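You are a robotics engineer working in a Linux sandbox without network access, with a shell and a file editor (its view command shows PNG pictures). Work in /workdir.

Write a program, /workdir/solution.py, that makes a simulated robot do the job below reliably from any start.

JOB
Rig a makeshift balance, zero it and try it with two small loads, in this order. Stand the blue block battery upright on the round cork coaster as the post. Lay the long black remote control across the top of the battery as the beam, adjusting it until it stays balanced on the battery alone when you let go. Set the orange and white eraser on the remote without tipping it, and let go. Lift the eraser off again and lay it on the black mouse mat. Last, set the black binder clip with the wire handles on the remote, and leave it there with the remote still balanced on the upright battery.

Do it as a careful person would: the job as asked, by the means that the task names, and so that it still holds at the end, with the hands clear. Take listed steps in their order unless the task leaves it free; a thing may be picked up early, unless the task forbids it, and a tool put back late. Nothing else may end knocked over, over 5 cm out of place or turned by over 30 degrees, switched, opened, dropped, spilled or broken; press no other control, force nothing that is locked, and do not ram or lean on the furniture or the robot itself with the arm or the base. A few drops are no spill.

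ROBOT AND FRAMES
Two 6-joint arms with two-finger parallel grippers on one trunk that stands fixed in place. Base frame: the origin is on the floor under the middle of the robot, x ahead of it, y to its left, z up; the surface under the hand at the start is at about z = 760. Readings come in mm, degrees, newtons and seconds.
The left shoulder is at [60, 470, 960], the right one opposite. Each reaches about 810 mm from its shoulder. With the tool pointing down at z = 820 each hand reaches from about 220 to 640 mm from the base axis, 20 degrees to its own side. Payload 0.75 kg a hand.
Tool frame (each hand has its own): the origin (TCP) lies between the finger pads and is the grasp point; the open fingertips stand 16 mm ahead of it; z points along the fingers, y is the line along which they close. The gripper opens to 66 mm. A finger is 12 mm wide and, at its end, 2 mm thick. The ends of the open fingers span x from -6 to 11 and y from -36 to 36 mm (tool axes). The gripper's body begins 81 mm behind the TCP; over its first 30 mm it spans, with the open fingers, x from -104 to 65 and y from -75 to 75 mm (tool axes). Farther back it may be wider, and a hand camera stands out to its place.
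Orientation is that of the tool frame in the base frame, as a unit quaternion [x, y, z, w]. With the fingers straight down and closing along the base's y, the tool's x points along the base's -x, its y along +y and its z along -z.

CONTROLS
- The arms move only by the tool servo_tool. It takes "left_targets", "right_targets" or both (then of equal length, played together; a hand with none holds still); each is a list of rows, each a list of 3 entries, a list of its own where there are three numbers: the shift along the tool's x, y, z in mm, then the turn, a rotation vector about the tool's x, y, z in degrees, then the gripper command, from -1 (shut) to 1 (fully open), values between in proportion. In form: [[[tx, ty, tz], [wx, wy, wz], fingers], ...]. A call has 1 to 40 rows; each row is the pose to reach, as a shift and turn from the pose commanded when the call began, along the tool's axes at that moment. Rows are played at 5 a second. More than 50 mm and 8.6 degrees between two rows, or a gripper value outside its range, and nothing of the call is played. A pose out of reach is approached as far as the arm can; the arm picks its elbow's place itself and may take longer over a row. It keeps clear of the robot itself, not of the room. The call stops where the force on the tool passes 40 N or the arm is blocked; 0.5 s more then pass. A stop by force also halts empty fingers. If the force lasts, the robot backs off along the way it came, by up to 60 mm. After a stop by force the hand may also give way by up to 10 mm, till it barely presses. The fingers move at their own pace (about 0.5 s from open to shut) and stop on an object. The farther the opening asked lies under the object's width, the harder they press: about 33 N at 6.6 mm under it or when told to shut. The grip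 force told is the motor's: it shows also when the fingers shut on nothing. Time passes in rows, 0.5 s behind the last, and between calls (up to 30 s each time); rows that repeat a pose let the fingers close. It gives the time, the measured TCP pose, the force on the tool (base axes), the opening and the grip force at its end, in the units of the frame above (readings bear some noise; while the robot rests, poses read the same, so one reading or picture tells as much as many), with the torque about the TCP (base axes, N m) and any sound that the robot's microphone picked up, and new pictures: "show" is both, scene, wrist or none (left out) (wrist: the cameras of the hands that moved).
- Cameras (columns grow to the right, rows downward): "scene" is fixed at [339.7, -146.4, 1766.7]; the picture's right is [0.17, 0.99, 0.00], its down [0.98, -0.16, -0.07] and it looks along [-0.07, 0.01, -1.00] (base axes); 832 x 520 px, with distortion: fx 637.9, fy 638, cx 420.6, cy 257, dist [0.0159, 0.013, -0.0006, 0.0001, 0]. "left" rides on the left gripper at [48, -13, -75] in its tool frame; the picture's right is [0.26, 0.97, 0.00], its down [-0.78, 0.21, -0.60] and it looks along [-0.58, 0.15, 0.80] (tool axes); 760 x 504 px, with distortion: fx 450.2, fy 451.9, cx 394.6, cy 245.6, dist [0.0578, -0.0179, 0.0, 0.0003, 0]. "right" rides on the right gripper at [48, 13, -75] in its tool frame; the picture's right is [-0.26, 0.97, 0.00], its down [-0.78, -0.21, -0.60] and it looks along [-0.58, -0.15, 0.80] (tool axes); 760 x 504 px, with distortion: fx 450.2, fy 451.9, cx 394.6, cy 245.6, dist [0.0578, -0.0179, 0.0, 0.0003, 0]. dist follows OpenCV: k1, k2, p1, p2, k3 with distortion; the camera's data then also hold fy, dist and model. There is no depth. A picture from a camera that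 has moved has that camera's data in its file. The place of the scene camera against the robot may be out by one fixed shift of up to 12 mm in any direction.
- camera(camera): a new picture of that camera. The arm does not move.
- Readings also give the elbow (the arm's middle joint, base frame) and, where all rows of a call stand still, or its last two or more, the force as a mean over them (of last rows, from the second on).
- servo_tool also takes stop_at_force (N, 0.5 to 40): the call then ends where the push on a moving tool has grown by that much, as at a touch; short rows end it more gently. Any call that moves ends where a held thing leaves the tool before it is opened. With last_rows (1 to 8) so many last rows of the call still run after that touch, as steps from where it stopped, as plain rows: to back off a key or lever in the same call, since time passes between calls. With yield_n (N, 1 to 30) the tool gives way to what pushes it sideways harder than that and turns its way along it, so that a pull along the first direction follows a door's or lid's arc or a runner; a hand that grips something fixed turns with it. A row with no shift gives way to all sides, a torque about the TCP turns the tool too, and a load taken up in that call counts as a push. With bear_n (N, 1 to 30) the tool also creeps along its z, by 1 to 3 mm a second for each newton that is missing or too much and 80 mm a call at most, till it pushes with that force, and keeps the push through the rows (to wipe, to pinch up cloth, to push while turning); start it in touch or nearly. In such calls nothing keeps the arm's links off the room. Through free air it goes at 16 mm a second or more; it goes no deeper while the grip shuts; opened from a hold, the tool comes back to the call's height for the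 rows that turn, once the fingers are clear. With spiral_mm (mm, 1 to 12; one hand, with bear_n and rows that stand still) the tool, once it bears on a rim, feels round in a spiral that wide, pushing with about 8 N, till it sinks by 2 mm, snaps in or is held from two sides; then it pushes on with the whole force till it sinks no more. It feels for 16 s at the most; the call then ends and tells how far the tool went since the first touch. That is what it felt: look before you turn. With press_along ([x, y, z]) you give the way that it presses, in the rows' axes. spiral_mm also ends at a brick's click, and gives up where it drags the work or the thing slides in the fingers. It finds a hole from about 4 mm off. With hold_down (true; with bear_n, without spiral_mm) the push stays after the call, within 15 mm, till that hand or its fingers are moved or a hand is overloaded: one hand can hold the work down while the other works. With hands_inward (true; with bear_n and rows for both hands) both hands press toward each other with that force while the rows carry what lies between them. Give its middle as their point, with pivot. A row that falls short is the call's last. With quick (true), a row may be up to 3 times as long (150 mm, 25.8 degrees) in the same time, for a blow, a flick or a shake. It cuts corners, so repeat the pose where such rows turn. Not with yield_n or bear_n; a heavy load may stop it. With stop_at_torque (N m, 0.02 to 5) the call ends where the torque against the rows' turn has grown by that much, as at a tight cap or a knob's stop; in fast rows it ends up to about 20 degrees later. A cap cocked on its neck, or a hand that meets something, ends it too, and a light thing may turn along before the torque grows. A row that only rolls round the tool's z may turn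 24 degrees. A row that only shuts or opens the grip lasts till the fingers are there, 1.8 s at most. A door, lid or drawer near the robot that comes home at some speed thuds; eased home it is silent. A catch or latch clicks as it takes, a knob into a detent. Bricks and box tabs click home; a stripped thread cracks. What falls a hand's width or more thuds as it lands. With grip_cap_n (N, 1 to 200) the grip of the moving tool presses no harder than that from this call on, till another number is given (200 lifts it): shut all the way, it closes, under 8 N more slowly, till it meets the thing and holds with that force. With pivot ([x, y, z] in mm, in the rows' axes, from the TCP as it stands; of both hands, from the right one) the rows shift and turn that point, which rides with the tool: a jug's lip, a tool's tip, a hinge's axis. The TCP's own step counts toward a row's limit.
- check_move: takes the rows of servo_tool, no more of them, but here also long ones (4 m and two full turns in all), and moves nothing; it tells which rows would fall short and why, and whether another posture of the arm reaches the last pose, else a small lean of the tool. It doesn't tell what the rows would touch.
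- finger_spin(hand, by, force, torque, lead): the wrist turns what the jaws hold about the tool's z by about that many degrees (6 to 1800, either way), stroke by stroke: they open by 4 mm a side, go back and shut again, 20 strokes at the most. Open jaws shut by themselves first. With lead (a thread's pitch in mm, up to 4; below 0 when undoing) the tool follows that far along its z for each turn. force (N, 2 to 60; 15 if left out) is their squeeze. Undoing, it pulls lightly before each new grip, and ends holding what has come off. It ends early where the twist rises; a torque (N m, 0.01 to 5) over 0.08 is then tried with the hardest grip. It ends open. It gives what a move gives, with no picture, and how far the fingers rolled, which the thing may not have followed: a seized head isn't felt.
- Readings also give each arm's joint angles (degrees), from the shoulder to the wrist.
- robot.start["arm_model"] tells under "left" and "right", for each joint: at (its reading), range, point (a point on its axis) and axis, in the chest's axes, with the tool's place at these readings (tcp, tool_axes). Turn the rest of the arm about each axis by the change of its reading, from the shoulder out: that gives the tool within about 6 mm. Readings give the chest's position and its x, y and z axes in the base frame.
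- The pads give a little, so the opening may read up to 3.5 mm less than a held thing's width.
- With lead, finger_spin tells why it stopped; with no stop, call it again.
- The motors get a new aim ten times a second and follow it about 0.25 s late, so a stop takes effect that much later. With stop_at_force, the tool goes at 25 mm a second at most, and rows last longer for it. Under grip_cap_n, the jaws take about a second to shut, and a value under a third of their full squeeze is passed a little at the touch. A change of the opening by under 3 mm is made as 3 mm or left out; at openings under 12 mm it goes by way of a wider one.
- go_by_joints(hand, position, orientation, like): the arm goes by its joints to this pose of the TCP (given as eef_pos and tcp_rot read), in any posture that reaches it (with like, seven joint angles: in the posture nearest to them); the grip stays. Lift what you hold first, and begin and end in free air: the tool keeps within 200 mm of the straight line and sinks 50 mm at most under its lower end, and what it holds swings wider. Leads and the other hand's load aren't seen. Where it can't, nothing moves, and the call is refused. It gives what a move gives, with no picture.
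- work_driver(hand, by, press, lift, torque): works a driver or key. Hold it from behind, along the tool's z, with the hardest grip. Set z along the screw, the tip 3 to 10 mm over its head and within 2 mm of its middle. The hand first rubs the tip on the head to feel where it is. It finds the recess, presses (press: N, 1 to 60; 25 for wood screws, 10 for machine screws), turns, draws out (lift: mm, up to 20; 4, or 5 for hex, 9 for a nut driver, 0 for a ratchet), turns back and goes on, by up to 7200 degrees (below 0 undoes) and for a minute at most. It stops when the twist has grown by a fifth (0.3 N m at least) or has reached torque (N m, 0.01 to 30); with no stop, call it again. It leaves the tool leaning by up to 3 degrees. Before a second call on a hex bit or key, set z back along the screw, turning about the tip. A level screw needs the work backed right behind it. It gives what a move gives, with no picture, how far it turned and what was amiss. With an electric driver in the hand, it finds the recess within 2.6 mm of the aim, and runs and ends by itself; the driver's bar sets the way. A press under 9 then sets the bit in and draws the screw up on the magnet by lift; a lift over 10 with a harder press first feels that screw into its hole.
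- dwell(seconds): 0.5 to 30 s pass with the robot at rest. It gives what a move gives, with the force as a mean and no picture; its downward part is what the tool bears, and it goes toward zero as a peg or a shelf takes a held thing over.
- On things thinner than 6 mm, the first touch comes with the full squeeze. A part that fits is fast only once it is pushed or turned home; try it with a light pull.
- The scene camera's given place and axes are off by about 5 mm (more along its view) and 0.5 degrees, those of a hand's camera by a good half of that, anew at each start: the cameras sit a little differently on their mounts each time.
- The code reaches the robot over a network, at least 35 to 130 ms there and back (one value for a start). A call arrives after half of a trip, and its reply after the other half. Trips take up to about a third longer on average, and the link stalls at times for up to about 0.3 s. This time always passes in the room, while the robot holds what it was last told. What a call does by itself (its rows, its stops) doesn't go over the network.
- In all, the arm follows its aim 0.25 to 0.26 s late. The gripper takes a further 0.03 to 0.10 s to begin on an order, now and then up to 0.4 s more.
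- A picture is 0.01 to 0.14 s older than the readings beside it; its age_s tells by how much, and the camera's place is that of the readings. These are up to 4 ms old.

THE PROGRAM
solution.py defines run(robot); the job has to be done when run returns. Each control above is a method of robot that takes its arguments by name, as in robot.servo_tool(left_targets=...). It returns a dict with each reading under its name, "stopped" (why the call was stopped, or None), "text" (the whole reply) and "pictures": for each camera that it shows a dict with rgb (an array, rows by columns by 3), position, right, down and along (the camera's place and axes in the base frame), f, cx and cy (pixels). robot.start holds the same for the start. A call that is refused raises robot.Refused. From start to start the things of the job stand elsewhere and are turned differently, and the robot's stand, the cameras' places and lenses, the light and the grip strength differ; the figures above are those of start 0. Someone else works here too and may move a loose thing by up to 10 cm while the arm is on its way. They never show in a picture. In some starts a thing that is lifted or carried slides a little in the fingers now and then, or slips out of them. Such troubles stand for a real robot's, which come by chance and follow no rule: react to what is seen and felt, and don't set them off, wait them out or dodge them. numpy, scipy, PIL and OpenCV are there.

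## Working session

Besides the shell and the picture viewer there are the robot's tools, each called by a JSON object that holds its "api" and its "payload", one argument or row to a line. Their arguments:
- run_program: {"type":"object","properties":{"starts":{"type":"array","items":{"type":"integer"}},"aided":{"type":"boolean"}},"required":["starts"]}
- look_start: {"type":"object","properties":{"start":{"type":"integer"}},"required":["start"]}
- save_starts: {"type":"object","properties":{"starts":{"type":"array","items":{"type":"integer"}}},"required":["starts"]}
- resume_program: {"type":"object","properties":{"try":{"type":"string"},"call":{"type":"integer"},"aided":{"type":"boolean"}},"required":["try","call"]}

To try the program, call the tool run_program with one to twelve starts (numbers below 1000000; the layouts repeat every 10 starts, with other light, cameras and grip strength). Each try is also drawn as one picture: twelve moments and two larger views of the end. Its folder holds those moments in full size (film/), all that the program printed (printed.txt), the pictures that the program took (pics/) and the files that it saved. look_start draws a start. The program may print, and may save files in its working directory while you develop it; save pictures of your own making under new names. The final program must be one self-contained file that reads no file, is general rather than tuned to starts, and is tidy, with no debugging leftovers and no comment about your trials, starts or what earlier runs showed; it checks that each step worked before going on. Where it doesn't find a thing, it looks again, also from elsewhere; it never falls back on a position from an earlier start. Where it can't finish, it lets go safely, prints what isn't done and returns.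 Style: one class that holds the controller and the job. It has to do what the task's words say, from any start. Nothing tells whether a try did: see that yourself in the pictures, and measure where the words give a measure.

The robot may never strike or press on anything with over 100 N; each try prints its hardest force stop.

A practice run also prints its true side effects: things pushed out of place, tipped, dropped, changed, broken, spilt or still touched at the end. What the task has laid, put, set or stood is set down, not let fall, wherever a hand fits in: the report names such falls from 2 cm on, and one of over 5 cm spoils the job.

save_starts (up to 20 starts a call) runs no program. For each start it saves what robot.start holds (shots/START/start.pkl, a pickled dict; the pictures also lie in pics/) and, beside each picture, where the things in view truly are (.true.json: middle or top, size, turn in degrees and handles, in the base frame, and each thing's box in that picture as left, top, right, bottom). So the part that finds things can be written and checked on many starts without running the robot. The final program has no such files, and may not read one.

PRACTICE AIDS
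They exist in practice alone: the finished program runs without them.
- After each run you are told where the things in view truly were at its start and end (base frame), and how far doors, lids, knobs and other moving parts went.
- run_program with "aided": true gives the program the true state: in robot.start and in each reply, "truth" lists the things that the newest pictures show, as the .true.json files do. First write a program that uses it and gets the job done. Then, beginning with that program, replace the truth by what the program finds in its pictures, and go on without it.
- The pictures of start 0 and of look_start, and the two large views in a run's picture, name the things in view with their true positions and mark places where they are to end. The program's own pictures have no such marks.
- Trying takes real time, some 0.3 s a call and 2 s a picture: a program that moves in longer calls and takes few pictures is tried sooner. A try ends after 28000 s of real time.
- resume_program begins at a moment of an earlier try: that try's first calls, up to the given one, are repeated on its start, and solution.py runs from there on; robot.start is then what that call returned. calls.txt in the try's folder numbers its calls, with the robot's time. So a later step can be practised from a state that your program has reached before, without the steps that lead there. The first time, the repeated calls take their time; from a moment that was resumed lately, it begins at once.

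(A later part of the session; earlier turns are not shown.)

{"api": "run_program", "payload": {
  "starts": [161,167,165,174,175,176,177,178,179,180,182,183],
  "aided": true
}}

```text
start 161: the program ran to its end; ended at 607 s after 276 calls; force stops 0; side effects: none; picture: runs/030_start161/film.png
truly, at the start (base frame, mm): block battery middle [410.0, -130.0, 787.0], turned -90.0 degrees; coaster middle [430.0, -10.0, 766.0], turned -90.0 degrees; remote control middle [274.0, 205.0, 769.0], turned 5.0 degrees; eraser middle [330.0, 0.0, 769.0], turned -90.0 degrees; mouse mat middle [421.0, -93.0, 761.0], turned -91.0 degrees; binder clip middle [330.0, -110.0, 771.0], turned 0.0 degrees; computer glass door middle [549.0, -281.0, 996.0], turned to 0.0 degrees (shut 0.0, open 48.0); back thumb button middle [489.0, -157.0, 784.0], slid to -0.0 (shut 0.0, open 1.0); forward thumb button middle [488.0, -141.0, 784.0], slid to -0.0 (shut 0.0, open 1.0); left mouse button middle [502.0, -119.0, 789.0], slid to -0.0 (shut 0.0, open 1.0); scroll wheel middle [517.0, -118.0, 786.0], turned to -0.0 degrees (shut 0.0, open 360.0); computer mouse middle [520.0, -150.0, 783.0], turned 0.0 degrees; right mouse button middle [532.0, -117.0, 789.0], slid to -0.0 (shut 0.0, open 1.0); monitor power button middle [615.0, -34.0, 945.0], slid to -0.0 (shut 0.0, open 2.0); number pad enter key middle [370.0, 97.0, 786.0], slid to -0.0 (shut 0.0, open 4.0); number pad dot key middle [360.0, 116.0, 785.0], slid to -0.0 (shut 0.0, open 4.0)
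truly, at the end (base frame, mm): block battery middle [430.0, -10.0, 793.0], turned -53.0 degrees; coaster middle [430.0, -10.0, 766.0], turned -90.0 degrees; remote control middle [429.0, -8.0, 826.0], turned 38.0 degrees; eraser middle [421.0, -138.0, 769.0], turned 179.0 degrees; mouse mat middle [422.0, -93.0, 761.0], turned -91.0 degrees; binder clip middle [439.0, -1.0, 841.0], turned -52.0 degrees; second alt key middle [358.0, 314.0, 785.0], slid to -0.0 (shut 0.0, open 4.0); fn key middle [358.0, 290.0, 785.0], slid to -0.0 (shut 0.0, open 4.0); menu key middle [359.0, 266.0, 785.0], slid to -0.0 (shut 0.0, open 4.0); dot key middle [377.0, 312.0, 786.0], slid to -0.0 (shut 0.0, open 4.0); slash key middle [377.0, 292.0, 786.0], slid to -0.0 (shut 0.0, open 4.0); comma key middle [377.0, 331.0, 786.0], slid to -0.0 (shut 0.0, open 4.0); second ctrl key middle [359.0, 242.0, 785.0], slid to -0.0 (shut 0.0, open 4.0); m key middle [377.0, 350.0, 786.0], slid to -0.0 (shut 0.0, open 4.0); second shift key middle [378.0, 257.0, 786.0], slid to -0.0 (shut 0.0, open 4.0); space key middle [358.0, 385.0, 785.0], slid to -0.0 (shut 0.0, open 4.0)
truly, parts that move: computer glass door turns from 0 (shut) to 48 (open) degrees: 0 at the start, 0 to 0 on the way, 0 at the end; back thumb button slides from 0 (shut) to 1 (open) mm: -0 at the start, -0 to -0 on the way, -0 at the end; forward thumb button slides from 0 (shut) to 1 (open) mm: -0 at the start, -0 to -0 on the way, -0 at the end; left mouse button slides from 0 (shut) to 1 (open) mm: -0 at the start, -0 to -0 on the way, -0 at the end; scroll wheel turns from 0 (shut) to 360 (open) degrees: -0 at the start, -0 to -0 on the way, -0 at the end; right mouse button slides from 0 (shut) to 1 (open) mm: -0 at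 the start, -0 to -0 on the way, -0 at the end; monitor power button slides from 0 (shut) to 2 (open) mm: -0 at the start, -0 to -0 on the way, -0 at the end; number pad enter key slides from 0 (shut) to 4 (open) mm: -0 at the start, -0 to -0 on the way, -0 at the end
key 374.1
The job is done.
calls 277 pictures 61 real 767 s events 0

start 167: the program ran to its end; ended at 601 s after 295 calls; force stops 0; side effects: none; picture: runs/030_start167/film.png
truly, at the start (base frame, mm): block battery middle [460.0, -130.0, 787.0], turned -90.0 degrees; coaster middle [480.0, -10.0, 766.0], turned -90.0 degrees; remote control middle [330.0, 177.0, 769.0], turned 5.0 degrees; eraser middle [380.0, 0.0, 769.0], turned -90.0 degrees; mouse mat middle [472.0, -93.0, 761.0], turned -91.0 degrees; binder clip middle [380.0, -110.0, 771.0], turned 0.0 degrees; number pad dot key middle [410.0, 116.0, 785.0], slid to -0.0 (shut 0.0, open 4.0); number pad zero key middle [410.0, 145.0, 785.0], slid to -0.0 (shut 0.0, open 4.0); number pad enter key middle [420.0, 97.0, 786.0], slid to -0.0 (shut 0.0, open 4.0); right key middle [409.0, 178.0, 785.0], slid to -0.0 (shut 0.0, open 4.0); number pad three key middle [429.0, 116.0, 786.0], slid to -0.0 (shut 0.0, open 4.0); number pad two key middle [429.0, 135.0, 786.0], slid to -0.0 (shut 0.0, open 4.0); number pad one key middle [429.0, 154.0, 786.0], slid to -0.0 (shut 0.0, open 4.0); down key middle [409.0, 197.0, 785.0], slid to -0.0 (shut 0.0, open 4.0); number pad six key middle [448.0, 117.0, 787.0], slid to -0.0 (shut 0.0, open 4.0); number pad five key middle [448.0, 136.0, 787.0], slid to -0.0 (shut 0.0, open 4.0)
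truly, at the end (base frame, mm): block battery middle [482.0, -11.0, 793.0], turned -48.0 degrees; coaster middle [481.0, -10.0, 766.0], turned -90.0 degrees; remote control middle [481.0, -10.0, 826.0], turned 42.0 degrees; eraser middle [471.0, -136.0, 769.0], turned -179.0 degrees; mouse mat middle [472.0, -93.0, 761.0], turned -91.0 degrees; binder clip middle [491.0, -1.0, 841.0], turned -48.0 degrees; second alt key middle [408.0, 314.0, 785.0], slid to -0.0 (shut 0.0, open 4.0); fn key middle [408.0, 290.0, 785.0], slid to -0.0 (shut 0.0, open 4.0); menu key middle [409.0, 266.0, 785.0], slid to -0.0 (shut 0.0, open 4.0); second ctrl key middle [409.0, 242.0, 785.0], slid to -0.0 (shut 0.0, open 4.0); slash key middle [427.0, 293.0, 786.0], slid to -0.0 (shut 0.0, open 4.0); second shift key middle [428.0, 257.0, 786.0], slid to -0.0 (shut 0.0, open 4.0); left key middle [409.0, 216.0, 785.0], slid to -0.0 (shut 0.0, open 4.0); quote key middle [447.0, 283.0, 787.0], slid to -0.0 (shut 0.0, open 4.0); down key middle [409.0, 197.0, 785.0], slid to -0.0 (shut 0.0, open 4.0); enter key middle [447.0, 252.0, 787.0], slid to -0.0 (shut 0.0, open 4.0)
truly, parts that move: number pad dot key slides from 0 (shut) to 4 (open) mm: -0 at the start, -0 to -0 on the way, -0 at the end; number pad zero key slides from 0 (shut) to 4 (open) mm: -0 at the start, -0 to -0 on the way, -0 at the end; number pad enter key slides from 0 (shut) to 4 (open) mm: -0 at the start, -0 to -0 on the way, -0 at the end; right key slides from 0 (shut) to 4 (open) mm: -0 at the start, -0 to -0 on the way, -0 at the end; number pad three key slides from 0 (shut) to 4 (open) mm: -0 at the start, -0 to -0 on the way, -0 at the end; number pad two key slides from 0 (shut) to 4 (open) mm: -0 at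 the start, -0 to -0 on the way, -0 at the end; number pad one key slides from 0 (shut) to 4 (open) mm: -0 at the start, -0 to -0 on the way, -0 at the end; down key slides from 0 (shut) to 4 (open) mm: -0 at the start, -0 to -0 on the way, -0 at the end
key 315.8
The job is done.
calls 296 pictures 61 real 764 s events 1

start 165: the program ran to its end; ended at 671 s after 298 calls; force stops 0; side effects: none; picture: runs/030_start165/film.png
truly, at the start (base frame, mm): block battery middle [460.0, -130.0, 787.0], turned -90.0 degrees; coaster middle [480.0, -10.0, 766.0], turned -90.0 degrees; remote control middle [336.0, 164.0, 769.0], turned -179.0 degrees; eraser middle [380.0, 0.0, 769.0], turned -90.0 degrees; mouse mat middle [471.0, -93.0, 761.0], turned -91.0 degrees; binder clip middle [380.0, -110.0, 771.0], turned 0.0 degrees; computer glass door middle [599.0, -281.0, 996.0], turned to 0.0 degrees (shut 0.0, open 48.0); number pad enter key middle [420.0, 97.0, 786.0], slid to -0.0 (shut 0.0, open 4.0); number pad dot key middle [410.0, 116.0, 785.0], slid to -0.0 (shut 0.0, open 4.0); number pad three key middle [429.0, 116.0, 786.0], slid to -0.0 (shut 0.0, open 4.0); number pad zero key middle [410.0, 145.0, 785.0], slid to -0.0 (shut 0.0, open 4.0); number pad two key middle [429.0, 135.0, 786.0], slid to -0.0 (shut 0.0, open 4.0); number pad six key middle [448.0, 116.0, 787.0], slid to -0.0 (shut 0.0, open 4.0); number pad plus key middle [458.0, 97.0, 788.0], slid to -0.0 (shut 0.0, open 4.0); number pad one key middle [429.0, 154.0, 786.0], slid to -0.0 (shut 0.0, open 4.0); number pad five key middle [448.0, 135.0, 787.0], slid to -0.0 (shut 0.0, open 4.0)
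truly, at the end (base frame, mm): block battery middle [480.0, -10.0, 793.0], turned -48.0 degrees; coaster middle [480.0, -10.0, 766.0], turned -90.0 degrees; remote control middle [479.0, -9.0, 826.0], turned -138.0 degrees; eraser middle [471.0, -138.0, 769.0], turned 180.0 degrees; mouse mat middle [472.0, -92.0, 761.0], turned -91.0 degrees; binder clip middle [489.0, 0.0, 841.0], turned -48.0 degrees; second alt key middle [408.0, 314.0, 785.0], slid to -0.0 (shut 0.0, open 4.0); fn key middle [408.0, 290.0, 785.0], slid to -0.0 (shut 0.0, open 4.0); menu key middle [409.0, 266.0, 785.0], slid to -0.0 (shut 0.0, open 4.0); second ctrl key middle [409.0, 242.0, 785.0], slid to -0.0 (shut 0.0, open 4.0); dot key middle [427.0, 311.0, 786.0], slid to -0.0 (shut 0.0, open 4.0); slash key middle [427.0, 292.0, 786.0], slid to -0.0 (shut 0.0, open 4.0); comma key middle [427.0, 331.0, 786.0], slid to -0.0 (shut 0.0, open 4.0); space key middle [408.0, 385.0, 785.0], slid to -0.0 (shut 0.0, open 4.0); m key middle [427.0, 350.0, 786.0], slid to -0.0 (shut 0.0, open 4.0); second shift key middle [428.0, 257.0, 786.0], slid to -0.0 (shut 0.0, open 4.0)
truly, parts that move: computer glass door turns from 0 (shut) to 48 (open) degrees: 0 at the start, 0 to 0 on the way, 0 at the end; number pad enter key slides from 0 (shut) to 4 (open) mm: -0 at the start, -0 to -0 on the way, -0 at the end; number pad dot key slides from 0 (shut) to 4 (open) mm: -0 at the start, -0 to -0 on the way, -0 at the end; number pad three key slides from 0 (shut) to 4 (open) mm: -0 at the start, -0 to -0 on the way, -0 at the end; number pad zero key slides from 0 (shut) to 4 (open) mm: -0 at the start, -0 to -0 on the way, -0 at the end; number pad two key slides from 0 (shut) to 4 (open) mm: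 -0 at the start, -0 to -0 on the way, -0 at the end; number pad six key slides from 0 (shut) to 4 (open) mm: -0 at the start, -0 to -0 on the way, -0 at the end; number pad plus key slides from 0 (shut) to 4 (open) mm: -0 at the start, -0 to -0 on the way, -0 at the end
key 368.0
Setback: the remote control is not where it was
The job is done.
calls 299 pictures 66 real 835 s events 2

start 174: the program ran to its end; ended at 665 s after 304 calls; force stops 0; side effects: none; picture: runs/030_start174/film.png
truly, at the start (base frame, mm): block battery middle [410.0, -130.0, 787.0], turned -90.0 degrees; coaster middle [430.0, -10.0, 766.0], turned -90.0 degrees; remote control middle [279.0, 190.0, 769.0], turned -172.0 degrees; eraser middle [330.0, 0.0, 769.0], turned -90.0 degrees; mouse mat middle [421.0, -93.0, 761.0], turned -91.0 degrees; binder clip middle [330.0, -110.0, 771.0], turned 0.0 degrees; number pad enter key middle [370.0, 97.0, 786.0], slid to -0.0 (shut 0.0, open 4.0); number pad dot key middle [360.0, 116.0, 785.0], slid to -0.0 (shut 0.0, open 4.0); number pad three key middle [379.0, 116.0, 786.0], slid to -0.0 (shut 0.0, open 4.0); number pad plus key middle [408.0, 97.0, 788.0], slid to -0.0 (shut 0.0, open 4.0); number pad six key middle [398.0, 116.0, 787.0], slid to -0.0 (shut 0.0, open 4.0); number pad two key middle [379.0, 135.0, 786.0], slid to -0.0 (shut 0.0, open 4.0); number pad zero key middle [360.0, 145.0, 785.0], slid to -0.0 (shut 0.0, open 4.0); number pad nine key middle [417.0, 117.0, 788.0], slid to -0.0 (shut 0.0, open 4.0); number pad five key middle [398.0, 135.0, 787.0], slid to -0.0 (shut 0.0, open 4.0); number pad minus key middle [436.0, 98.0, 790.0], slid to -0.0 (shut 0.0, open 4.0)
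truly, at the end (base frame, mm): block battery middle [430.0, -10.0, 793.0], turned -46.0 degrees; coaster middle [430.0, -10.0, 766.0], turned -90.0 degrees; remote control middle [429.0, -10.0, 826.0], turned -136.0 degrees; eraser middle [420.0, -138.0, 769.0], turned 180.0 degrees; mouse mat middle [422.0, -93.0, 761.0], turned -91.0 degrees; binder clip middle [439.0, -1.0, 841.0], turned -46.0 degrees; second alt key middle [358.0, 314.0, 785.0], slid to -0.0 (shut 0.0, open 4.0); fn key middle [358.0, 290.0, 785.0], slid to -0.0 (shut 0.0, open 4.0); menu key middle [359.0, 266.0, 785.0], slid to -0.0 (shut 0.0, open 4.0); dot key middle [377.0, 312.0, 786.0], slid to -0.0 (shut 0.0, open 4.0); slash key middle [377.0, 292.0, 786.0], slid to -0.0 (shut 0.0, open 4.0); comma key middle [377.0, 331.0, 786.0], slid to -0.0 (shut 0.0, open 4.0); second ctrl key middle [359.0, 242.0, 785.0], slid to -0.0 (shut 0.0, open 4.0); m key middle [377.0, 350.0, 786.0], slid to -0.0 (shut 0.0, open 4.0); space key middle [358.0, 385.0, 785.0], slid to -0.0 (shut 0.0, open 4.0); second shift key middle [378.0, 257.0, 786.0], slid to -0.0 (shut 0.0, open 4.0)
truly, parts that move: number pad enter key slides from 0 (shut) to 4 (open) mm: -0 at the start, -0 to -0 on the way, -0 at the end; number pad dot key slides from 0 (shut) to 4 (open) mm: -0 at the start, -0 to -0 on the way, -0 at the end; number pad three key slides from 0 (shut) to 4 (open) mm: -0 at the start, -0 to -0 on the way, -0 at the end; number pad plus key slides from 0 (shut) to 4 (open) mm: -0 at the start, -0 to -0 on the way, -0 at the end; number pad six key slides from 0 (shut) to 4 (open) mm: -0 at the start, -0 to -0 on the way, -0 at the end; number pad two key slides from 0 (shut) to 4 (open) mm: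 -0 at the start, -0 to -0 on the way, -0 at the end; number pad zero key slides from 0 (shut) to 4 (open) mm: -0 at the start, -0 to -0 on the way, -0 at the end; number pad nine key slides from 0 (shut) to 4 (open) mm: -0 at the start, -0 to -0 on the way, -0 at the end
key 295.4
Setback: stopped in row 16 (right hand): the held thing left the tool; the commanded pose is now the measured one
The job is done.
calls 305 pictures 66 real 827 s events 4

start 175: the program ran to its end; ended at 644 s after 314 calls; force stops 0; side effects: none; picture: runs/030_start175/film.png
truly, at the start (base frame, mm): block battery middle [460.0, -130.0, 787.0], turned -90.0 degrees; coaster middle [480.0, -10.0, 766.0], turned -90.0 degrees; remote control middle [336.0, 164.0, 769.0], turned -179.0 degrees; eraser middle [380.0, 0.0, 769.0], turned -90.0 degrees; mouse mat middle [472.0, -93.0, 761.0], turned -91.0 degrees; binder clip middle [380.0, -110.0, 771.0], turned 0.0 degrees; number pad enter key middle [420.0, 97.0, 786.0], slid to -0.0 (shut 0.0, open 4.0); number pad dot key middle [410.0, 116.0, 785.0], slid to -0.0 (shut 0.0, open 4.0); number pad three key middle [429.0, 116.0, 786.0], slid to -0.0 (shut 0.0, open 4.0); number pad zero key middle [410.0, 145.0, 785.0], slid to -0.0 (shut 0.0, open 4.0); number pad two key middle [429.0, 135.0, 786.0], slid to -0.0 (shut 0.0, open 4.0); number pad six key middle [448.0, 117.0, 787.0], slid to -0.0 (shut 0.0, open 4.0); number pad plus key middle [458.0, 98.0, 788.0], slid to -0.0 (shut 0.0, open 4.0); number pad one key middle [429.0, 154.0, 786.0], slid to -0.0 (shut 0.0, open 4.0); number pad five key middle [448.0, 136.0, 787.0], slid to -0.0 (shut 0.0, open 4.0); right key middle [409.0, 178.0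, 785.0], slid to -0.0 (shut 0.0, open 4.0)
truly, at the end (base frame, mm): block battery middle [480.0, -10.0, 793.0], turned -50.0 degrees; coaster middle [480.0, -10.0, 766.0], turned -90.0 degrees; remote control middle [479.0, -9.0, 826.0], turned -140.0 degrees; eraser middle [470.0, -139.0, 769.0], turned 180.0 degrees; mouse mat middle [472.0, -92.0, 761.0], turned -91.0 degrees; binder clip middle [490.0, -1.0, 841.0], turned -50.0 degrees; second alt key middle [408.0, 314.0, 785.0], slid to -0.0 (shut 0.0, open 4.0); fn key middle [408.0, 290.0, 785.0], slid to -0.0 (shut 0.0, open 4.0); menu key middle [409.0, 266.0, 785.0], slid to -0.0 (shut 0.0, open 4.0); second ctrl key middle [409.0, 242.0, 785.0], slid to -0.0 (shut 0.0, open 4.0); dot key middle [427.0, 312.0, 786.0], slid to -0.0 (shut 0.0, open 4.0); slash key middle [427.0, 293.0, 786.0], slid to -0.0 (shut 0.0, open 4.0); comma key middle [427.0, 331.0, 786.0], slid to -0.0 (shut 0.0, open 4.0); space key middle [407.0, 385.0, 785.0], slid to -0.0 (shut 0.0, open 4.0); m key middle [427.0, 350.0, 786.0], slid to -0.0 (shut 0.0, open 4.0); second shift key middle [428.0, 257.0, 786.0], slid to -0.0 (shut 0.0, open 4.0)
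truly, parts that move: number pad enter key slides from 0 (shut) to 4 (open) mm: -0 at the start, -0 to -0 on the way, -0 at the end; number pad dot key slides from 0 (shut) to 4 (open) mm: -0 at the start, -0 to -0 on the way, -0 at the end; number pad three key slides from 0 (shut) to 4 (open) mm: -0 at the start, -0 to -0 on the way, -0 at the end; number pad zero key slides from 0 (shut) to 4 (open) mm: -0 at the start, -0 to -0 on the way, -0 at the end; number pad two key slides from 0 (shut) to 4 (open) mm: -0 at the start, -0 to -0 on the way, -0 at the end; number pad six key slides from 0 (shut) to 4 (open) mm: -0 at the start, -0 to -0 on the way, -0 at the end; number pad plus key slides from 0 (shut) to 4 (open) mm: -0 at the start, -0 to -0 on the way, -0 at the end; number pad one key slides from 0 (shut) to 4 (open) mm: -0 at the start, -0 to -0 on the way, -0 at the end
key 315.3
The job is done.
calls 315 pictures 61 real 789 s events 1

start 176: the program ran to its end; ended at 594 s after 269 calls; force stops 0; side effects: none; picture: runs/030_start176/film.png
truly, at the start (base frame, mm): block battery middle [410.0, -130.0, 787.0], turned -90.0 degrees; coaster middle [430.0, -10.0, 766.0], turned -90.0 degrees; remote control middle [285.0, 171.0, 769.0], turned 175.0 degrees; eraser middle [330.0, 0.0, 769.0], turned -90.0 degrees; mouse mat middle [421.0, -93.0, 761.0], turned -91.0 degrees; binder clip middle [330.0, -110.0, 771.0], turned 0.0 degrees; number pad dot key middle [360.0, 116.0, 785.0], slid to -0.0 (shut 0.0, open 4.0); number pad zero key middle [360.0, 145.0, 785.0], slid to -0.0 (shut 0.0, open 4.0); number pad three key middle [379.0, 116.0, 786.0], slid to -0.0 (shut 0.0, open 4.0); number pad two key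 middle [379.0, 135.0, 786.0], slid to -0.0 (shut 0.0, open 4.0); number pad enter key middle [370.0, 97.0, 786.0], slid to -0.0 (shut 0.0, open 4.0); number pad one key middle [379.0, 154.0, 786.0], slid to -0.0 (shut 0.0, open 4.0); number pad six key middle [398.0, 116.0, 787.0], slid to -0.0 (shut 0.0, open 4.0); number pad five key middle [398.0, 135.0, 787.0], slid to -0.0 (shut 0.0, open 4.0); right key middle [359.0, 178.0, 785.0], slid to -0.0 (shut 0.0, open 4.0); number pad four key middle [398.0, 155.0, 787.0], slid to -0.0 (shut 0.0, open 4.0)
truly, at the end (base frame, mm): block battery middle [430.0, -10.0, 793.0], turned -52.0 degrees; coaster middle [430.0, -10.0, 766.0], turned -90.0 degrees; remote control middle [430.0, -10.0, 826.0], turned -142.0 degrees; eraser middle [420.0, -138.0, 769.0], turned -180.0 degrees; mouse mat middle [422.0, -93.0, 761.0], turned -91.0 degrees; binder clip middle [440.0, -2.0, 841.0], turned -52.0 degrees; second alt key middle [358.0, 314.0, 785.0], slid to -0.0 (shut 0.0, open 4.0); fn key middle [358.0, 290.0, 785.0], slid to -0.0 (shut 0.0, open 4.0); menu key middle [359.0, 266.0, 785.0], slid to -0.0 (shut 0.0, open 4.0); dot key middle [377.0, 312.0, 786.0], slid to -0.0 (shut 0.0, open 4.0); slash key middle [377.0, 292.0, 786.0], slid to -0.0 (shut 0.0, open 4.0); comma key middle [377.0, 331.0, 786.0], slid to -0.0 (shut 0.0, open 4.0); second ctrl key middle [359.0, 242.0, 785.0], slid to -0.0 (shut 0.0, open 4.0); m key middle [377.0, 350.0, 786.0], slid to -0.0 (shut 0.0, open 4.0); second shift key middle [378.0, 257.0, 786.0], slid to -0.0 (shut 0.0, open 4.0); space key middle [358.0, 385.0, 785.0], slid to -0.0 (shut 0.0, open 4.0)
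truly, parts that move: number pad dot key slides from 0 (shut) to 4 (open) mm: -0 at the start, -0 to -0 on the way, -0 at the end; number pad zero key slides from 0 (shut) to 4 (open) mm: -0 at the start, -0 to -0 on the way, -0 at the end; number pad three key slides from 0 (shut) to 4 (open) mm: -0 at the start, -0 to -0 on the way, -0 at the end; number pad two key slides from 0 (shut) to 4 (open) mm: -0 at the start, -0 to -0 on the way, -0 at the end; number pad enter key slides from 0 (shut) to 4 (open) mm: -0 at the start, -0 to -0 on the way, -0 at the end; number pad one key slides from 0 (shut) to 4 (open) mm: -0 at the start, -0 to -0 on the way, -0 at the end; number pad six key slides from 0 (shut) to 4 (open) mm: -0 at the start, -0 to -0 on the way, -0 at the end; number pad five key slides from 0 (shut) to 4 (open) mm: -0 at the start, -0 to -0 on the way, -0 at the end
key 295.0
The job is done.
calls 270 pictures 61 real 741 s events 0

start 177: the program ran to its end; ended at 611 s after 293 calls; force stops 0; side effects: none; picture: runs/030_start177/film.png
truly, at the start (base frame, mm): block battery middle [460.0, -130.0, 787.0], turned -90.0 degrees; coaster middle [480.0, -10.0, 766.0], turned -90.0 degrees; remote control middle [330.0, 177.0, 769.0], turned 5.0 degrees; eraser middle [380.0, 0.0, 769.0], turned -90.0 degrees; mouse mat middle [471.0, -93.0, 761.0], turned -91.0 degrees; binder clip middle [380.0, -110.0, 771.0], turned 0.0 degrees; number pad dot key middle [410.0, 116.0, 785.0], slid to -0.0 (shut 0.0, open 4.0); number pad enter key middle [420.0, 97.0, 786.0], slid to -0.0 (shut 0.0, open 4.0); number pad zero key middle [410.0, 145.0, 785.0], slid to -0.0 (shut 0.0, open 4.0); number pad three key middle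 [429.0, 116.0, 786.0], slid to -0.0 (shut 0.0, open 4.0); number pad two key middle [429.0, 135.0, 786.0], slid to -0.0 (shut 0.0, open 4.0); number pad six key middle [448.0, 116.0, 787.0], slid to -0.0 (shut 0.0, open 4.0); number pad one key middle [429.0, 154.0, 786.0], slid to -0.0 (shut 0.0, open 4.0); right key middle [409.0, 178.0, 785.0], slid to -0.0 (shut 0.0, open 4.0); number pad plus key middle [458.0, 97.0, 788.0], slid to -0.0 (shut 0.0, open 4.0); number pad five key middle [448.0, 135.0, 787.0], slid to -0.0 (shut 0.0, open 4.0)
truly, at the end (base frame, mm): block battery middle [480.0, -9.0, 793.0], turned -47.0 degrees; coaster middle [480.0, -10.0, 766.0], turned -90.0 degrees; remote control middle [479.0, -7.0, 826.0], turned 43.0 degrees; eraser middle [471.0, -137.0, 769.0], turned -180.0 degrees; mouse mat middle [472.0, -92.0, 761.0], turned -91.0 degrees; binder clip middle [488.0, 1.0, 841.0], turned -47.0 degrees; second alt key middle [408.0, 314.0, 785.0], slid to -0.0 (shut 0.0, open 4.0); fn key middle [408.0, 290.0, 785.0], slid to -0.0 (shut 0.0, open 4.0); menu key middle [409.0, 266.0, 785.0], slid to -0.0 (shut 0.0, open 4.0); second ctrl key middle [409.0, 242.0, 785.0], slid to -0.0 (shut 0.0, open 4.0); dot key middle [427.0, 311.0, 786.0], slid to -0.0 (shut 0.0, open 4.0); space key middle [408.0, 385.0, 785.0], slid to -0.0 (shut 0.0, open 4.0); slash key middle [427.0, 292.0, 786.0], slid to -0.0 (shut 0.0, open 4.0); second shift key middle [428.0, 257.0, 786.0], slid to -0.0 (shut 0.0, open 4.0); left key middle [409.0, 216.0, 785.0], slid to -0.0 (shut 0.0, open 4.0); quote key middle [447.0, 283.0, 787.0], slid to -0.0 (shut 0.0, open 4.0)
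truly, parts that move: number pad dot key slides from 0 (shut) to 4 (open) mm: -0 at the start, -0 to -0 on the way, -0 at the end; number pad enter key slides from 0 (shut) to 4 (open) mm: -0 at the start, -0 to -0 on the way, -0 at the end; number pad zero key slides from 0 (shut) to 4 (open) mm: -0 at the start, -0 to -0 on the way, -0 at the end; number pad three key slides from 0 (shut) to 4 (open) mm: -0 at the start, -0 to -0 on the way, -0 at the end; number pad two key slides from 0 (shut) to 4 (open) mm: -0 at the start, -0 to -0 on the way, -0 at the end; number pad six key slides from 0 (shut) to 4 (open) mm: -0 at the start, -0 to -0 on the way, -0 at the end; number pad one key slides from 0 (shut) to 4 (open) mm: -0 at the start, -0 to -0 on the way, -0 at the end; right key slides from 0 (shut) to 4 (open) mm: -0 at the start, -0 to -0 on the way, -0 at the end
key 262.7
The job is done.
calls 294 pictures 61 real 739 s events 0

start 178: the program ran to its end; ended at 633 s after 299 calls; force stops 0; side effects: none; picture: runs/030_start178/film.png
truly, at the start (base frame, mm): block battery middle [460.0, -130.0, 787.0], turned -90.0 degrees; coaster middle [480.0, -10.0, 766.0], turned -90.0 degrees; remote control middle [329.0, 173.0, 769.0], turned -169.0 degrees; eraser middle [380.0, 0.0, 769.0], turned -90.0 degrees; mouse mat middle [471.0, -93.0, 761.0], turned -91.0 degrees; binder clip middle [380.0, -110.0, 771.0], turned 0.0 degrees; number pad dot key middle [410.0, 116.0, 785.0], slid to -0.0 (shut 0.0, open 4.0); number pad zero key middle [410.0, 145.0, 785.0], slid to -0.0 (shut 0.0, open 4.0); number pad enter key middle [420.0, 97.0, 786.0], slid to -0.0 (shut 0.0, open 4.0); number pad three key middle [429.0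, 116.0, 786.0], slid to -0.0 (shut 0.0, open 4.0); number pad two key middle [429.0, 135.0, 786.0], slid to -0.0 (shut 0.0, open 4.0); number pad one key middle [429.0, 154.0, 786.0], slid to -0.0 (shut 0.0, open 4.0); right key middle [409.0, 178.0, 785.0], slid to -0.0 (shut 0.0, open 4.0); number pad six key middle [448.0, 116.0, 787.0], slid to -0.0 (shut 0.0, open 4.0); number pad five key middle [448.0, 135.0, 787.0], slid to -0.0 (shut 0.0, open 4.0); down key middle [409.0, 197.0, 785.0], slid to -0.0 (shut 0.0, open 4.0)
truly, at the end (base frame, mm): block battery middle [480.0, -11.0, 793.0], turned -51.0 degrees; coaster middle [480.0, -10.0, 766.0], turned -90.0 degrees; remote control middle [479.0, -9.0, 826.0], turned -141.0 degrees; eraser middle [471.0, -138.0, 769.0], turned -180.0 degrees; mouse mat middle [472.0, -93.0, 761.0], turned -91.0 degrees; binder clip middle [488.0, -1.0, 841.0], turned -51.0 degrees; second alt key middle [408.0, 314.0, 785.0], slid to -0.0 (shut 0.0, open 4.0); fn key middle [408.0, 290.0, 785.0], slid to -0.0 (shut 0.0, open 4.0); menu key middle [409.0, 266.0, 785.0], slid to -0.0 (shut 0.0, open 4.0); second ctrl key middle [409.0, 242.0, 785.0], slid to -0.0 (shut 0.0, open 4.0); dot key middle [427.0, 311.0, 786.0], slid to -0.0 (shut 0.0, open 4.0); slash key middle [427.0, 292.0, 786.0], slid to -0.0 (shut 0.0, open 4.0); comma key middle [427.0, 331.0, 786.0], slid to -0.0 (shut 0.0, open 4.0); space key middle [408.0, 385.0, 785.0], slid to -0.0 (shut 0.0, open 4.0); m key middle [427.0, 350.0, 786.0], slid to -0.0 (shut 0.0, open 4.0); second shift key middle [428.0, 257.0, 786.0], slid to -0.0 (shut 0.0, open 4.0)
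truly, parts that move: number pad dot key slides from 0 (shut) to 4 (open) mm: -0 at the start, -0 to -0 on the way, -0 at the end; number pad zero key slides from 0 (shut) to 4 (open) mm: -0 at the start, -0 to -0 on the way, -0 at the end; number pad enter key slides from 0 (shut) to 4 (open) mm: -0 at the start, -0 to -0 on the way, -0 at the end; number pad three key slides from 0 (shut) to 4 (open) mm: -0 at the start, -0 to -0 on the way, -0 at the end; number pad two key slides from 0 (shut) to 4 (open) mm: -0 at the start, -0 to -0 on the way, -0 at the end; number pad one key slides from 0 (shut) to 4 (open) mm: -0 at the start, -0 to -0 on the way, -0 at the end; right key slides from 0 (shut) to 4 (open) mm: -0 at the start, -0 to -0 on the way, -0 at the end; number pad six key slides from 0 (shut) to 4 (open) mm: -0 at the start, -0 to -0 on the way, -0 at the end
key 296.6
The job is done.
calls 300 pictures 61 real 766 s events 2

start 179: the program ran to its end; ended at 622 s after 299 calls; force stops 0; side effects: none; picture: runs/030_start179/film.png
truly, at the start (base frame, mm): block battery middle [460.0, -180.0, 787.0], turned -90.0 degrees; coaster middle [480.0, -60.0, 766.0], turned -90.0 degrees; remote control middle [330.0, 121.0, 769.0], turned -10.0 degrees; eraser middle [380.0, -50.0, 769.0], turned -90.0 degrees; mouse mat middle [472.0, -143.0, 761.0], turned -91.0 degrees; binder clip middle [380.0, -160.0, 771.0], turned 0.0 degrees; number pad dot key middle [410.0, 66.0, 785.0], slid to -0.0 (shut 0.0, open 4.0); number pad enter key middle [420.0, 47.0, 786.0], slid to -0.0 (shut 0.0, open 4.0); number pad zero key middle [410.0, 95.0, 785.0], slid to -0.0 (shut 0.0, open 4.0); number pad three key middle [429.0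, 66.0, 786.0], slid to -0.0 (shut 0.0, open 4.0); number pad two key middle [429.0, 85.0, 786.0], slid to -0.0 (shut 0.0, open 4.0); number pad one key middle [429.0, 104.0, 786.0], slid to -0.0 (shut 0.0, open 4.0); number pad six key middle [448.0, 67.0, 787.0], slid to -0.0 (shut 0.0, open 4.0); right key middle [409.0, 128.0, 785.0], slid to -0.0 (shut 0.0, open 4.0); number pad five key middle [448.0, 86.0, 787.0], slid to -0.0 (shut 0.0, open 4.0); number pad plus key middle [458.0, 48.0, 788.0], slid to -0.0 (shut 0.0, open 4.0)
truly, at the end (base frame, mm): block battery middle [480.0, -60.0, 793.0], turned -50.0 degrees; coaster middle [480.0, -60.0, 766.0], turned -90.0 degrees; remote control middle [478.0, -57.0, 826.0], turned 39.0 degrees; eraser middle [471.0, -188.0, 769.0], turned -180.0 degrees; mouse mat middle [472.0, -142.0, 761.0], turned -91.0 degrees; binder clip middle [489.0, -49.0, 841.0], turned -51.0 degrees; second alt key middle [408.0, 264.0, 785.0], slid to -0.0 (shut 0.0, open 4.0); fn key middle [408.0, 240.0, 785.0], slid to -0.0 (shut 0.0, open 4.0); menu key middle [409.0, 216.0, 785.0], slid to -0.0 (shut 0.0, open 4.0); slash key middle [427.0, 243.0, 786.0], slid to -0.0 (shut 0.0, open 4.0); second ctrl key middle [409.0, 192.0, 785.0], slid to -0.0 (shut 0.0, open 4.0); second shift key middle [428.0, 207.0, 786.0], slid to -0.0 (shut 0.0, open 4.0); quote key middle [447.0, 233.0, 787.0], slid to -0.0 (shut 0.0, open 4.0); left key middle [409.0, 166.0, 785.0], slid to -0.0 (shut 0.0, open 4.0); enter key middle [447.0, 202.0, 787.0], slid to -0.0 (shut 0.0, open 4.0); bracket close key middle [466.0, 219.0, 788.0], slid to -0.0 (shut 0.0, open 4.0)
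truly, parts that move: number pad dot key slides from 0 (shut) to 4 (open) mm: -0 at the start, -0 to -0 on the way, -0 at the end; number pad enter key slides from 0 (shut) to 4 (open) mm: -0 at the start, -0 to -0 on the way, -0 at the end; number pad zero key slides from 0 (shut) to 4 (open) mm: -0 at the start, -0 to -0 on the way, -0 at the end; number pad three key slides from 0 (shut) to 4 (open) mm: -0 at the start, -0 to -0 on the way, -0 at the end; number pad two key slides from 0 (shut) to 4 (open) mm: -0 at the start, -0 to -0 on the way, -0 at the end; number pad one key slides from 0 (shut) to 4 (open) mm: -0 at the start, -0 to -0 on the way, -0 at the end; number pad six key slides from 0 (shut) to 4 (open) mm: -0 at the start, -0 to -0 on the way, -0 at the end; right key slides from 0 (shut) to 4 (open) mm: -0 at the start, -0 to -0 on the way, -0 at the end
key 338.9
The job is done.
calls 300 pictures 61 real 775 s events 2

start 180: the program ran to its end; ended at 625 s after 298 calls; force stops 0; side effects: none; picture: runs/030_start180/film.png
truly, at the start (base frame, mm): block battery middle [410.0, -180.0, 787.0], turned -90.0 degrees; coaster middle [430.0, -60.0, 766.0], turned -90.0 degrees; remote control middle [290.0, 168.0, 769.0], turned 175.0 degrees; eraser middle [330.0, -50.0, 769.0], turned -90.0 degrees; mouse mat middle [421.0, -143.0, 761.0], turned -91.0 degrees; binder clip middle [330.0, -160.0, 771.0], turned 0.0 degrees; number pad enter key middle [370.0, 47.0, 786.0], slid to -0.0 (shut 0.0, open 4.0); number pad dot key middle [360.0, 66.0, 785.0], slid to -0.0 (shut 0.0, open 4.0); number pad three key middle [379.0, 66.0, 786.0], slid to -0.0 (shut 0.0, open 4.0); number pad six key middle [398.0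, 66.0, 787.0], slid to -0.0 (shut 0.0, open 4.0); number pad two key middle [379.0, 85.0, 786.0], slid to -0.0 (shut 0.0, open 4.0); number pad plus key middle [408.0, 47.0, 788.0], slid to -0.0 (shut 0.0, open 4.0); number pad zero key middle [360.0, 95.0, 785.0], slid to -0.0 (shut 0.0, open 4.0); number pad five key middle [398.0, 85.0, 787.0], slid to -0.0 (shut 0.0, open 4.0); number pad nine key middle [417.0, 67.0, 788.0], slid to -0.0 (shut 0.0, open 4.0); number pad one key middle [379.0, 104.0, 786.0], slid to -0.0 (shut 0.0, open 4.0)
truly, at the end (base frame, mm): block battery middle [433.0, -59.0, 793.0], turned -54.0 degrees; coaster middle [431.0, -60.0, 766.0], turned -90.0 degrees; remote control middle [432.0, -59.0, 826.0], turned -144.0 degrees; eraser middle [422.0, -188.0, 769.0], turned 180.0 degrees; mouse mat middle [422.0, -143.0, 761.0], turned -91.0 degrees; binder clip middle [442.0, -51.0, 841.0], turned -54.0 degrees; space key middle [358.0, 335.0, 785.0], slid to -0.0 (shut 0.0, open 4.0); second alt key middle [358.0, 264.0, 785.0], slid to -0.0 (shut 0.0, open 4.0); n key middle [377.0, 319.0, 786.0], slid to -0.0 (shut 0.0, open 4.0); m key middle [377.0, 300.0, 786.0], slid to -0.0 (shut 0.0, open 4.0); b key middle [377.0, 338.0, 786.0], slid to -0.0 (shut 0.0, open 4.0); comma key middle [377.0, 281.0, 786.0], slid to -0.0 (shut 0.0, open 4.0); fn key middle [358.0, 240.0, 785.0], slid to -0.0 (shut 0.0, open 4.0); v key middle [376.0, 357.0, 786.0], slid to -0.0 (shut 0.0, open 4.0); dot key middle [377.0, 262.0, 786.0], slid to -0.0 (shut 0.0, open 4.0); j key middle [396.0, 309.0, 787.0], slid to -0.0 (shut 0.0, open 4.0)
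truly, parts that move: number pad enter key slides from 0 (shut) to 4 (open) mm: -0 at the start, -0 to -0 on the way, -0 at the end; number pad dot key slides from 0 (shut) to 4 (open) mm: -0 at the start, -0 to -0 on the way, -0 at the end; number pad three key slides from 0 (shut) to 4 (open) mm: -0 at the start, -0 to -0 on the way, -0 at the end; number pad six key slides from 0 (shut) to 4 (open) mm: -0 at the start, -0 to -0 on the way, -0 at the end; number pad two key slides from 0 (shut) to 4 (open) mm: -0 at the start, -0 to -0 on the way, -0 at the end; number pad plus key slides from 0 (shut) to 4 (open) mm: -0 at the start, -0 to -0 on the way, -0 at the end; number pad zero key slides from 0 (shut) to 4 (open) mm: -0 at the start, -0 to -0 on the way, -0 at the end; number pad five key slides from 0 (shut) to 4 (open) mm: -0 at the start, -0 to -0 on the way, -0 at the end
key 301.7
The job is done.
calls 299 pictures 61 real 818 s events 4

start 182: the program ran to its end; ended at 696 s after 310 calls; force stops 0; side effects: none; picture: runs/030_start182/film.png
truly, at the start (base frame, mm): block battery middle [460.0, -180.0, 787.0], turned -90.0 degrees; coaster middle [480.0, -60.0, 766.0], turned -90.0 degrees; remote control middle [323.0, 170.0, 769.0], turned -175.0 degrees; eraser middle [380.0, -50.0, 769.0], turned -90.0 degrees; mouse mat middle [471.0, -143.0, 761.0], turned -91.0 degrees; binder clip middle [380.0, -160.0, 771.0], turned 0.0 degrees; number pad dot key middle [410.0, 66.0, 785.0], slid to -0.0 (shut 0.0, open 4.0); number pad enter key middle [420.0, 47.0, 786.0], slid to -0.0 (shut 0.0, open 4.0); number pad zero key middle [410.0, 95.0, 785.0], slid to -0.0 (shut 0.0, open 4.0); number pad three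 key middle [429.0, 66.0, 786.0], slid to -0.0 (shut 0.0, open 4.0); number pad two key middle [429.0, 85.0, 786.0], slid to -0.0 (shut 0.0, open 4.0); number pad six key middle [448.0, 66.0, 787.0], slid to -0.0 (shut 0.0, open 4.0); number pad one key middle [429.0, 104.0, 786.0], slid to -0.0 (shut 0.0, open 4.0); number pad plus key middle [458.0, 47.0, 788.0], slid to -0.0 (shut 0.0, open 4.0); number pad five key middle [448.0, 85.0, 787.0], slid to -0.0 (shut 0.0, open 4.0); right key middle [409.0, 128.0, 785.0], slid to -0.0 (shut 0.0, open 4.0)
truly, at the end (base frame, mm): block battery middle [481.0, -58.0, 793.0], turned -53.0 degrees; coaster middle [480.0, -60.0, 766.0], turned -90.0 degrees; remote control middle [480.0, -57.0, 826.0], turned -143.0 degrees; eraser middle [472.0, -189.0, 769.0], turned 180.0 degrees; mouse mat middle [472.0, -142.0, 761.0], turned -91.0 degrees; binder clip middle [490.0, -49.0, 841.0], turned -54.0 degrees; space key middle [408.0, 335.0, 785.0], slid to -0.0 (shut 0.0, open 4.0); second alt key middle [408.0, 264.0, 785.0], slid to -0.0 (shut 0.0, open 4.0); fn key middle [408.0, 240.0, 785.0], slid to -0.0 (shut 0.0, open 4.0); comma key middle [427.0, 281.0, 786.0], slid to -0.0 (shut 0.0, open 4.0); dot key middle [427.0, 261.0, 786.0], slid to -0.0 (shut 0.0, open 4.0); menu key middle [409.0, 216.0, 785.0], slid to -0.0 (shut 0.0, open 4.0); slash key middle [427.0, 242.0, 786.0], slid to -0.0 (shut 0.0, open 4.0); l key middle [446.0, 271.0, 787.0], slid to -0.0 (shut 0.0, open 4.0); second ctrl key middle [409.0, 192.0, 785.0], slid to -0.0 (shut 0.0, open 4.0); semicolon key middle [446.0, 252.0, 787.0], slid to -0.0 (shut 0.0, open 4.0)
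truly, parts that move: number pad dot key slides from 0 (shut) to 4 (open) mm: -0 at the start, -0 to -0 on the way, -0 at the end; number pad enter key slides from 0 (shut) to 4 (open) mm: -0 at the start, -0 to -0 on the way, -0 at the end; number pad zero key slides from 0 (shut) to 4 (open) mm: -0 at the start, -0 to -0 on the way, -0 at the end; number pad three key slides from 0 (shut) to 4 (open) mm: -0 at the start, -0 to -0 on the way, -0 at the end; number pad two key slides from 0 (shut) to 4 (open) mm: -0 at the start, -0 to -0 on the way, -0 at the end; number pad six key slides from 0 (shut) to 4 (open) mm: -0 at the start, -0 to -0 on the way, -0 at the end; number pad one key slides from 0 (shut) to 4 (open) mm: -0 at the start, -0 to -0 on the way, -0 at the end; number pad plus key slides from 0 (shut) to 4 (open) mm: -0 at the start, -0 to -0 on the way, -0 at the end
key 305.5
Setback: the remote control is not where it was
The job is done.
calls 311 pictures 66 real 855 s events 1

start 183: the program ran to its end; ended at 716 s after 333 calls; force stops 0; side effects: eraser was dropped, not set down; picture: runs/030_start183/film.png
truly, at the start (base frame, mm): block battery middle [410.0, -180.0, 787.0], turned -90.0 degrees; coaster middle [430.0, -60.0, 766.0], turned -90.0 degrees; remote control middle [283.0, 124.0, 769.0], turned 13.0 degrees; eraser middle [330.0, -50.0, 769.0], turned -90.0 degrees; mouse mat middle [421.0, -143.0, 761.0], turned -91.0 degrees; binder clip middle [330.0, -160.0, 771.0], turned 0.0 degrees; number pad dot key middle [360.0, 66.0, 785.0], slid to -0.0 (shut 0.0, open 4.0); number pad zero key middle [360.0, 95.0, 785.0], slid to -0.0 (shut 0.0, open 4.0); number pad three key middle [379.0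, 66.0, 786.0], slid to -0.0 (shut 0.0, open 4.0); number pad two key middle [379.0, 85.0, 786.0], slid to -0.0 (shut 0.0, open 4.0); number pad enter key middle [370.0, 47.0, 786.0], slid to -0.0 (shut 0.0, open 4.0); number pad one key middle [379.0, 104.0, 786.0], slid to -0.0 (shut 0.0, open 4.0); number pad six key middle [398.0, 66.0, 787.0], slid to -0.0 (shut 0.0, open 4.0); number pad five key middle [398.0, 85.0, 787.0], slid to -0.0 (shut 0.0, open 4.0); number pad four key middle [398.0, 105.0, 787.0], slid to -0.0 (shut 0.0, open 4.0); number pad plus key middle [408.0, 47.0, 788.0], slid to -0.0 (shut 0.0, open 4.0)
truly, at the end (base frame, mm): block battery middle [432.0, -59.0, 793.0], turned -52.0 degrees; coaster middle [431.0, -60.0, 766.0], turned -90.0 degrees; remote control middle [432.0, -57.0, 826.0], turned 38.0 degrees; eraser middle [422.0, -187.0, 769.0], turned 179.0 degrees; mouse mat middle [422.0, -142.0, 761.0], turned -91.0 degrees; binder clip middle [443.0, -50.0, 841.0], turned -53.0 degrees; space key middle [358.0, 335.0, 785.0], slid to -0.0 (shut 0.0, open 4.0); second alt key middle [358.0, 264.0, 785.0], slid to -0.0 (shut 0.0, open 4.0); n key middle [377.0, 319.0, 786.0], slid to -0.0 (shut 0.0, open 4.0); m key middle [377.0, 300.0, 786.0], slid to -0.0 (shut 0.0, open 4.0); b key middle [377.0, 338.0, 786.0], slid to -0.0 (shut 0.0, open 4.0); comma key middle [377.0, 281.0, 786.0], slid to -0.0 (shut 0.0, open 4.0); fn key middle [358.0, 240.0, 785.0], slid to -0.0 (shut 0.0, open 4.0); dot key middle [377.0, 262.0, 786.0], slid to -0.0 (shut 0.0, open 4.0); j key middle [396.0, 309.0, 787.0], slid to -0.0 (shut 0.0, open 4.0); h key middle [396.0, 328.0, 787.0], slid to -0.0 (shut 0.0, open 4.0)
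truly, parts that move: number pad dot key slides from 0 (shut) to 4 (open) mm: -0 at the start, -0 to -0 on the way, -0 at the end; number pad zero key slides from 0 (shut) to 4 (open) mm: -0 at the start, -0 to -0 on the way, -0 at the end; number pad three key slides from 0 (shut) to 4 (open) mm: -0 at the start, -0 to -0 on the way, -0 at the end; number pad two key slides from 0 (shut) to 4 (open) mm: -0 at the start, -0 to -0 on the way, -0 at the end; number pad enter key slides from 0 (shut) to 4 (open) mm: -0 at the start, -0 to -0 on the way, -0 at the end; number pad one key slides from 0 (shut) to 4 (open) mm: -0 at the start, -0 to -0 on the way, -0 at the end; number pad six key slides from 0 (shut) to 4 (open) mm: -0 at the start, -0 to -0 on the way, -0 at the end; number pad five key slides from 0 (shut) to 4 (open) mm: -0 at the start, -0 to -0 on the way, -0 at the end
key 274.9
Setback: stopped in row 22 (right hand): the held thing left the tool; the commanded pose is now the measured one
Setback: the eraser is not where it was
The job is done.
calls 334 pictures 70 real 863 s events 5
```

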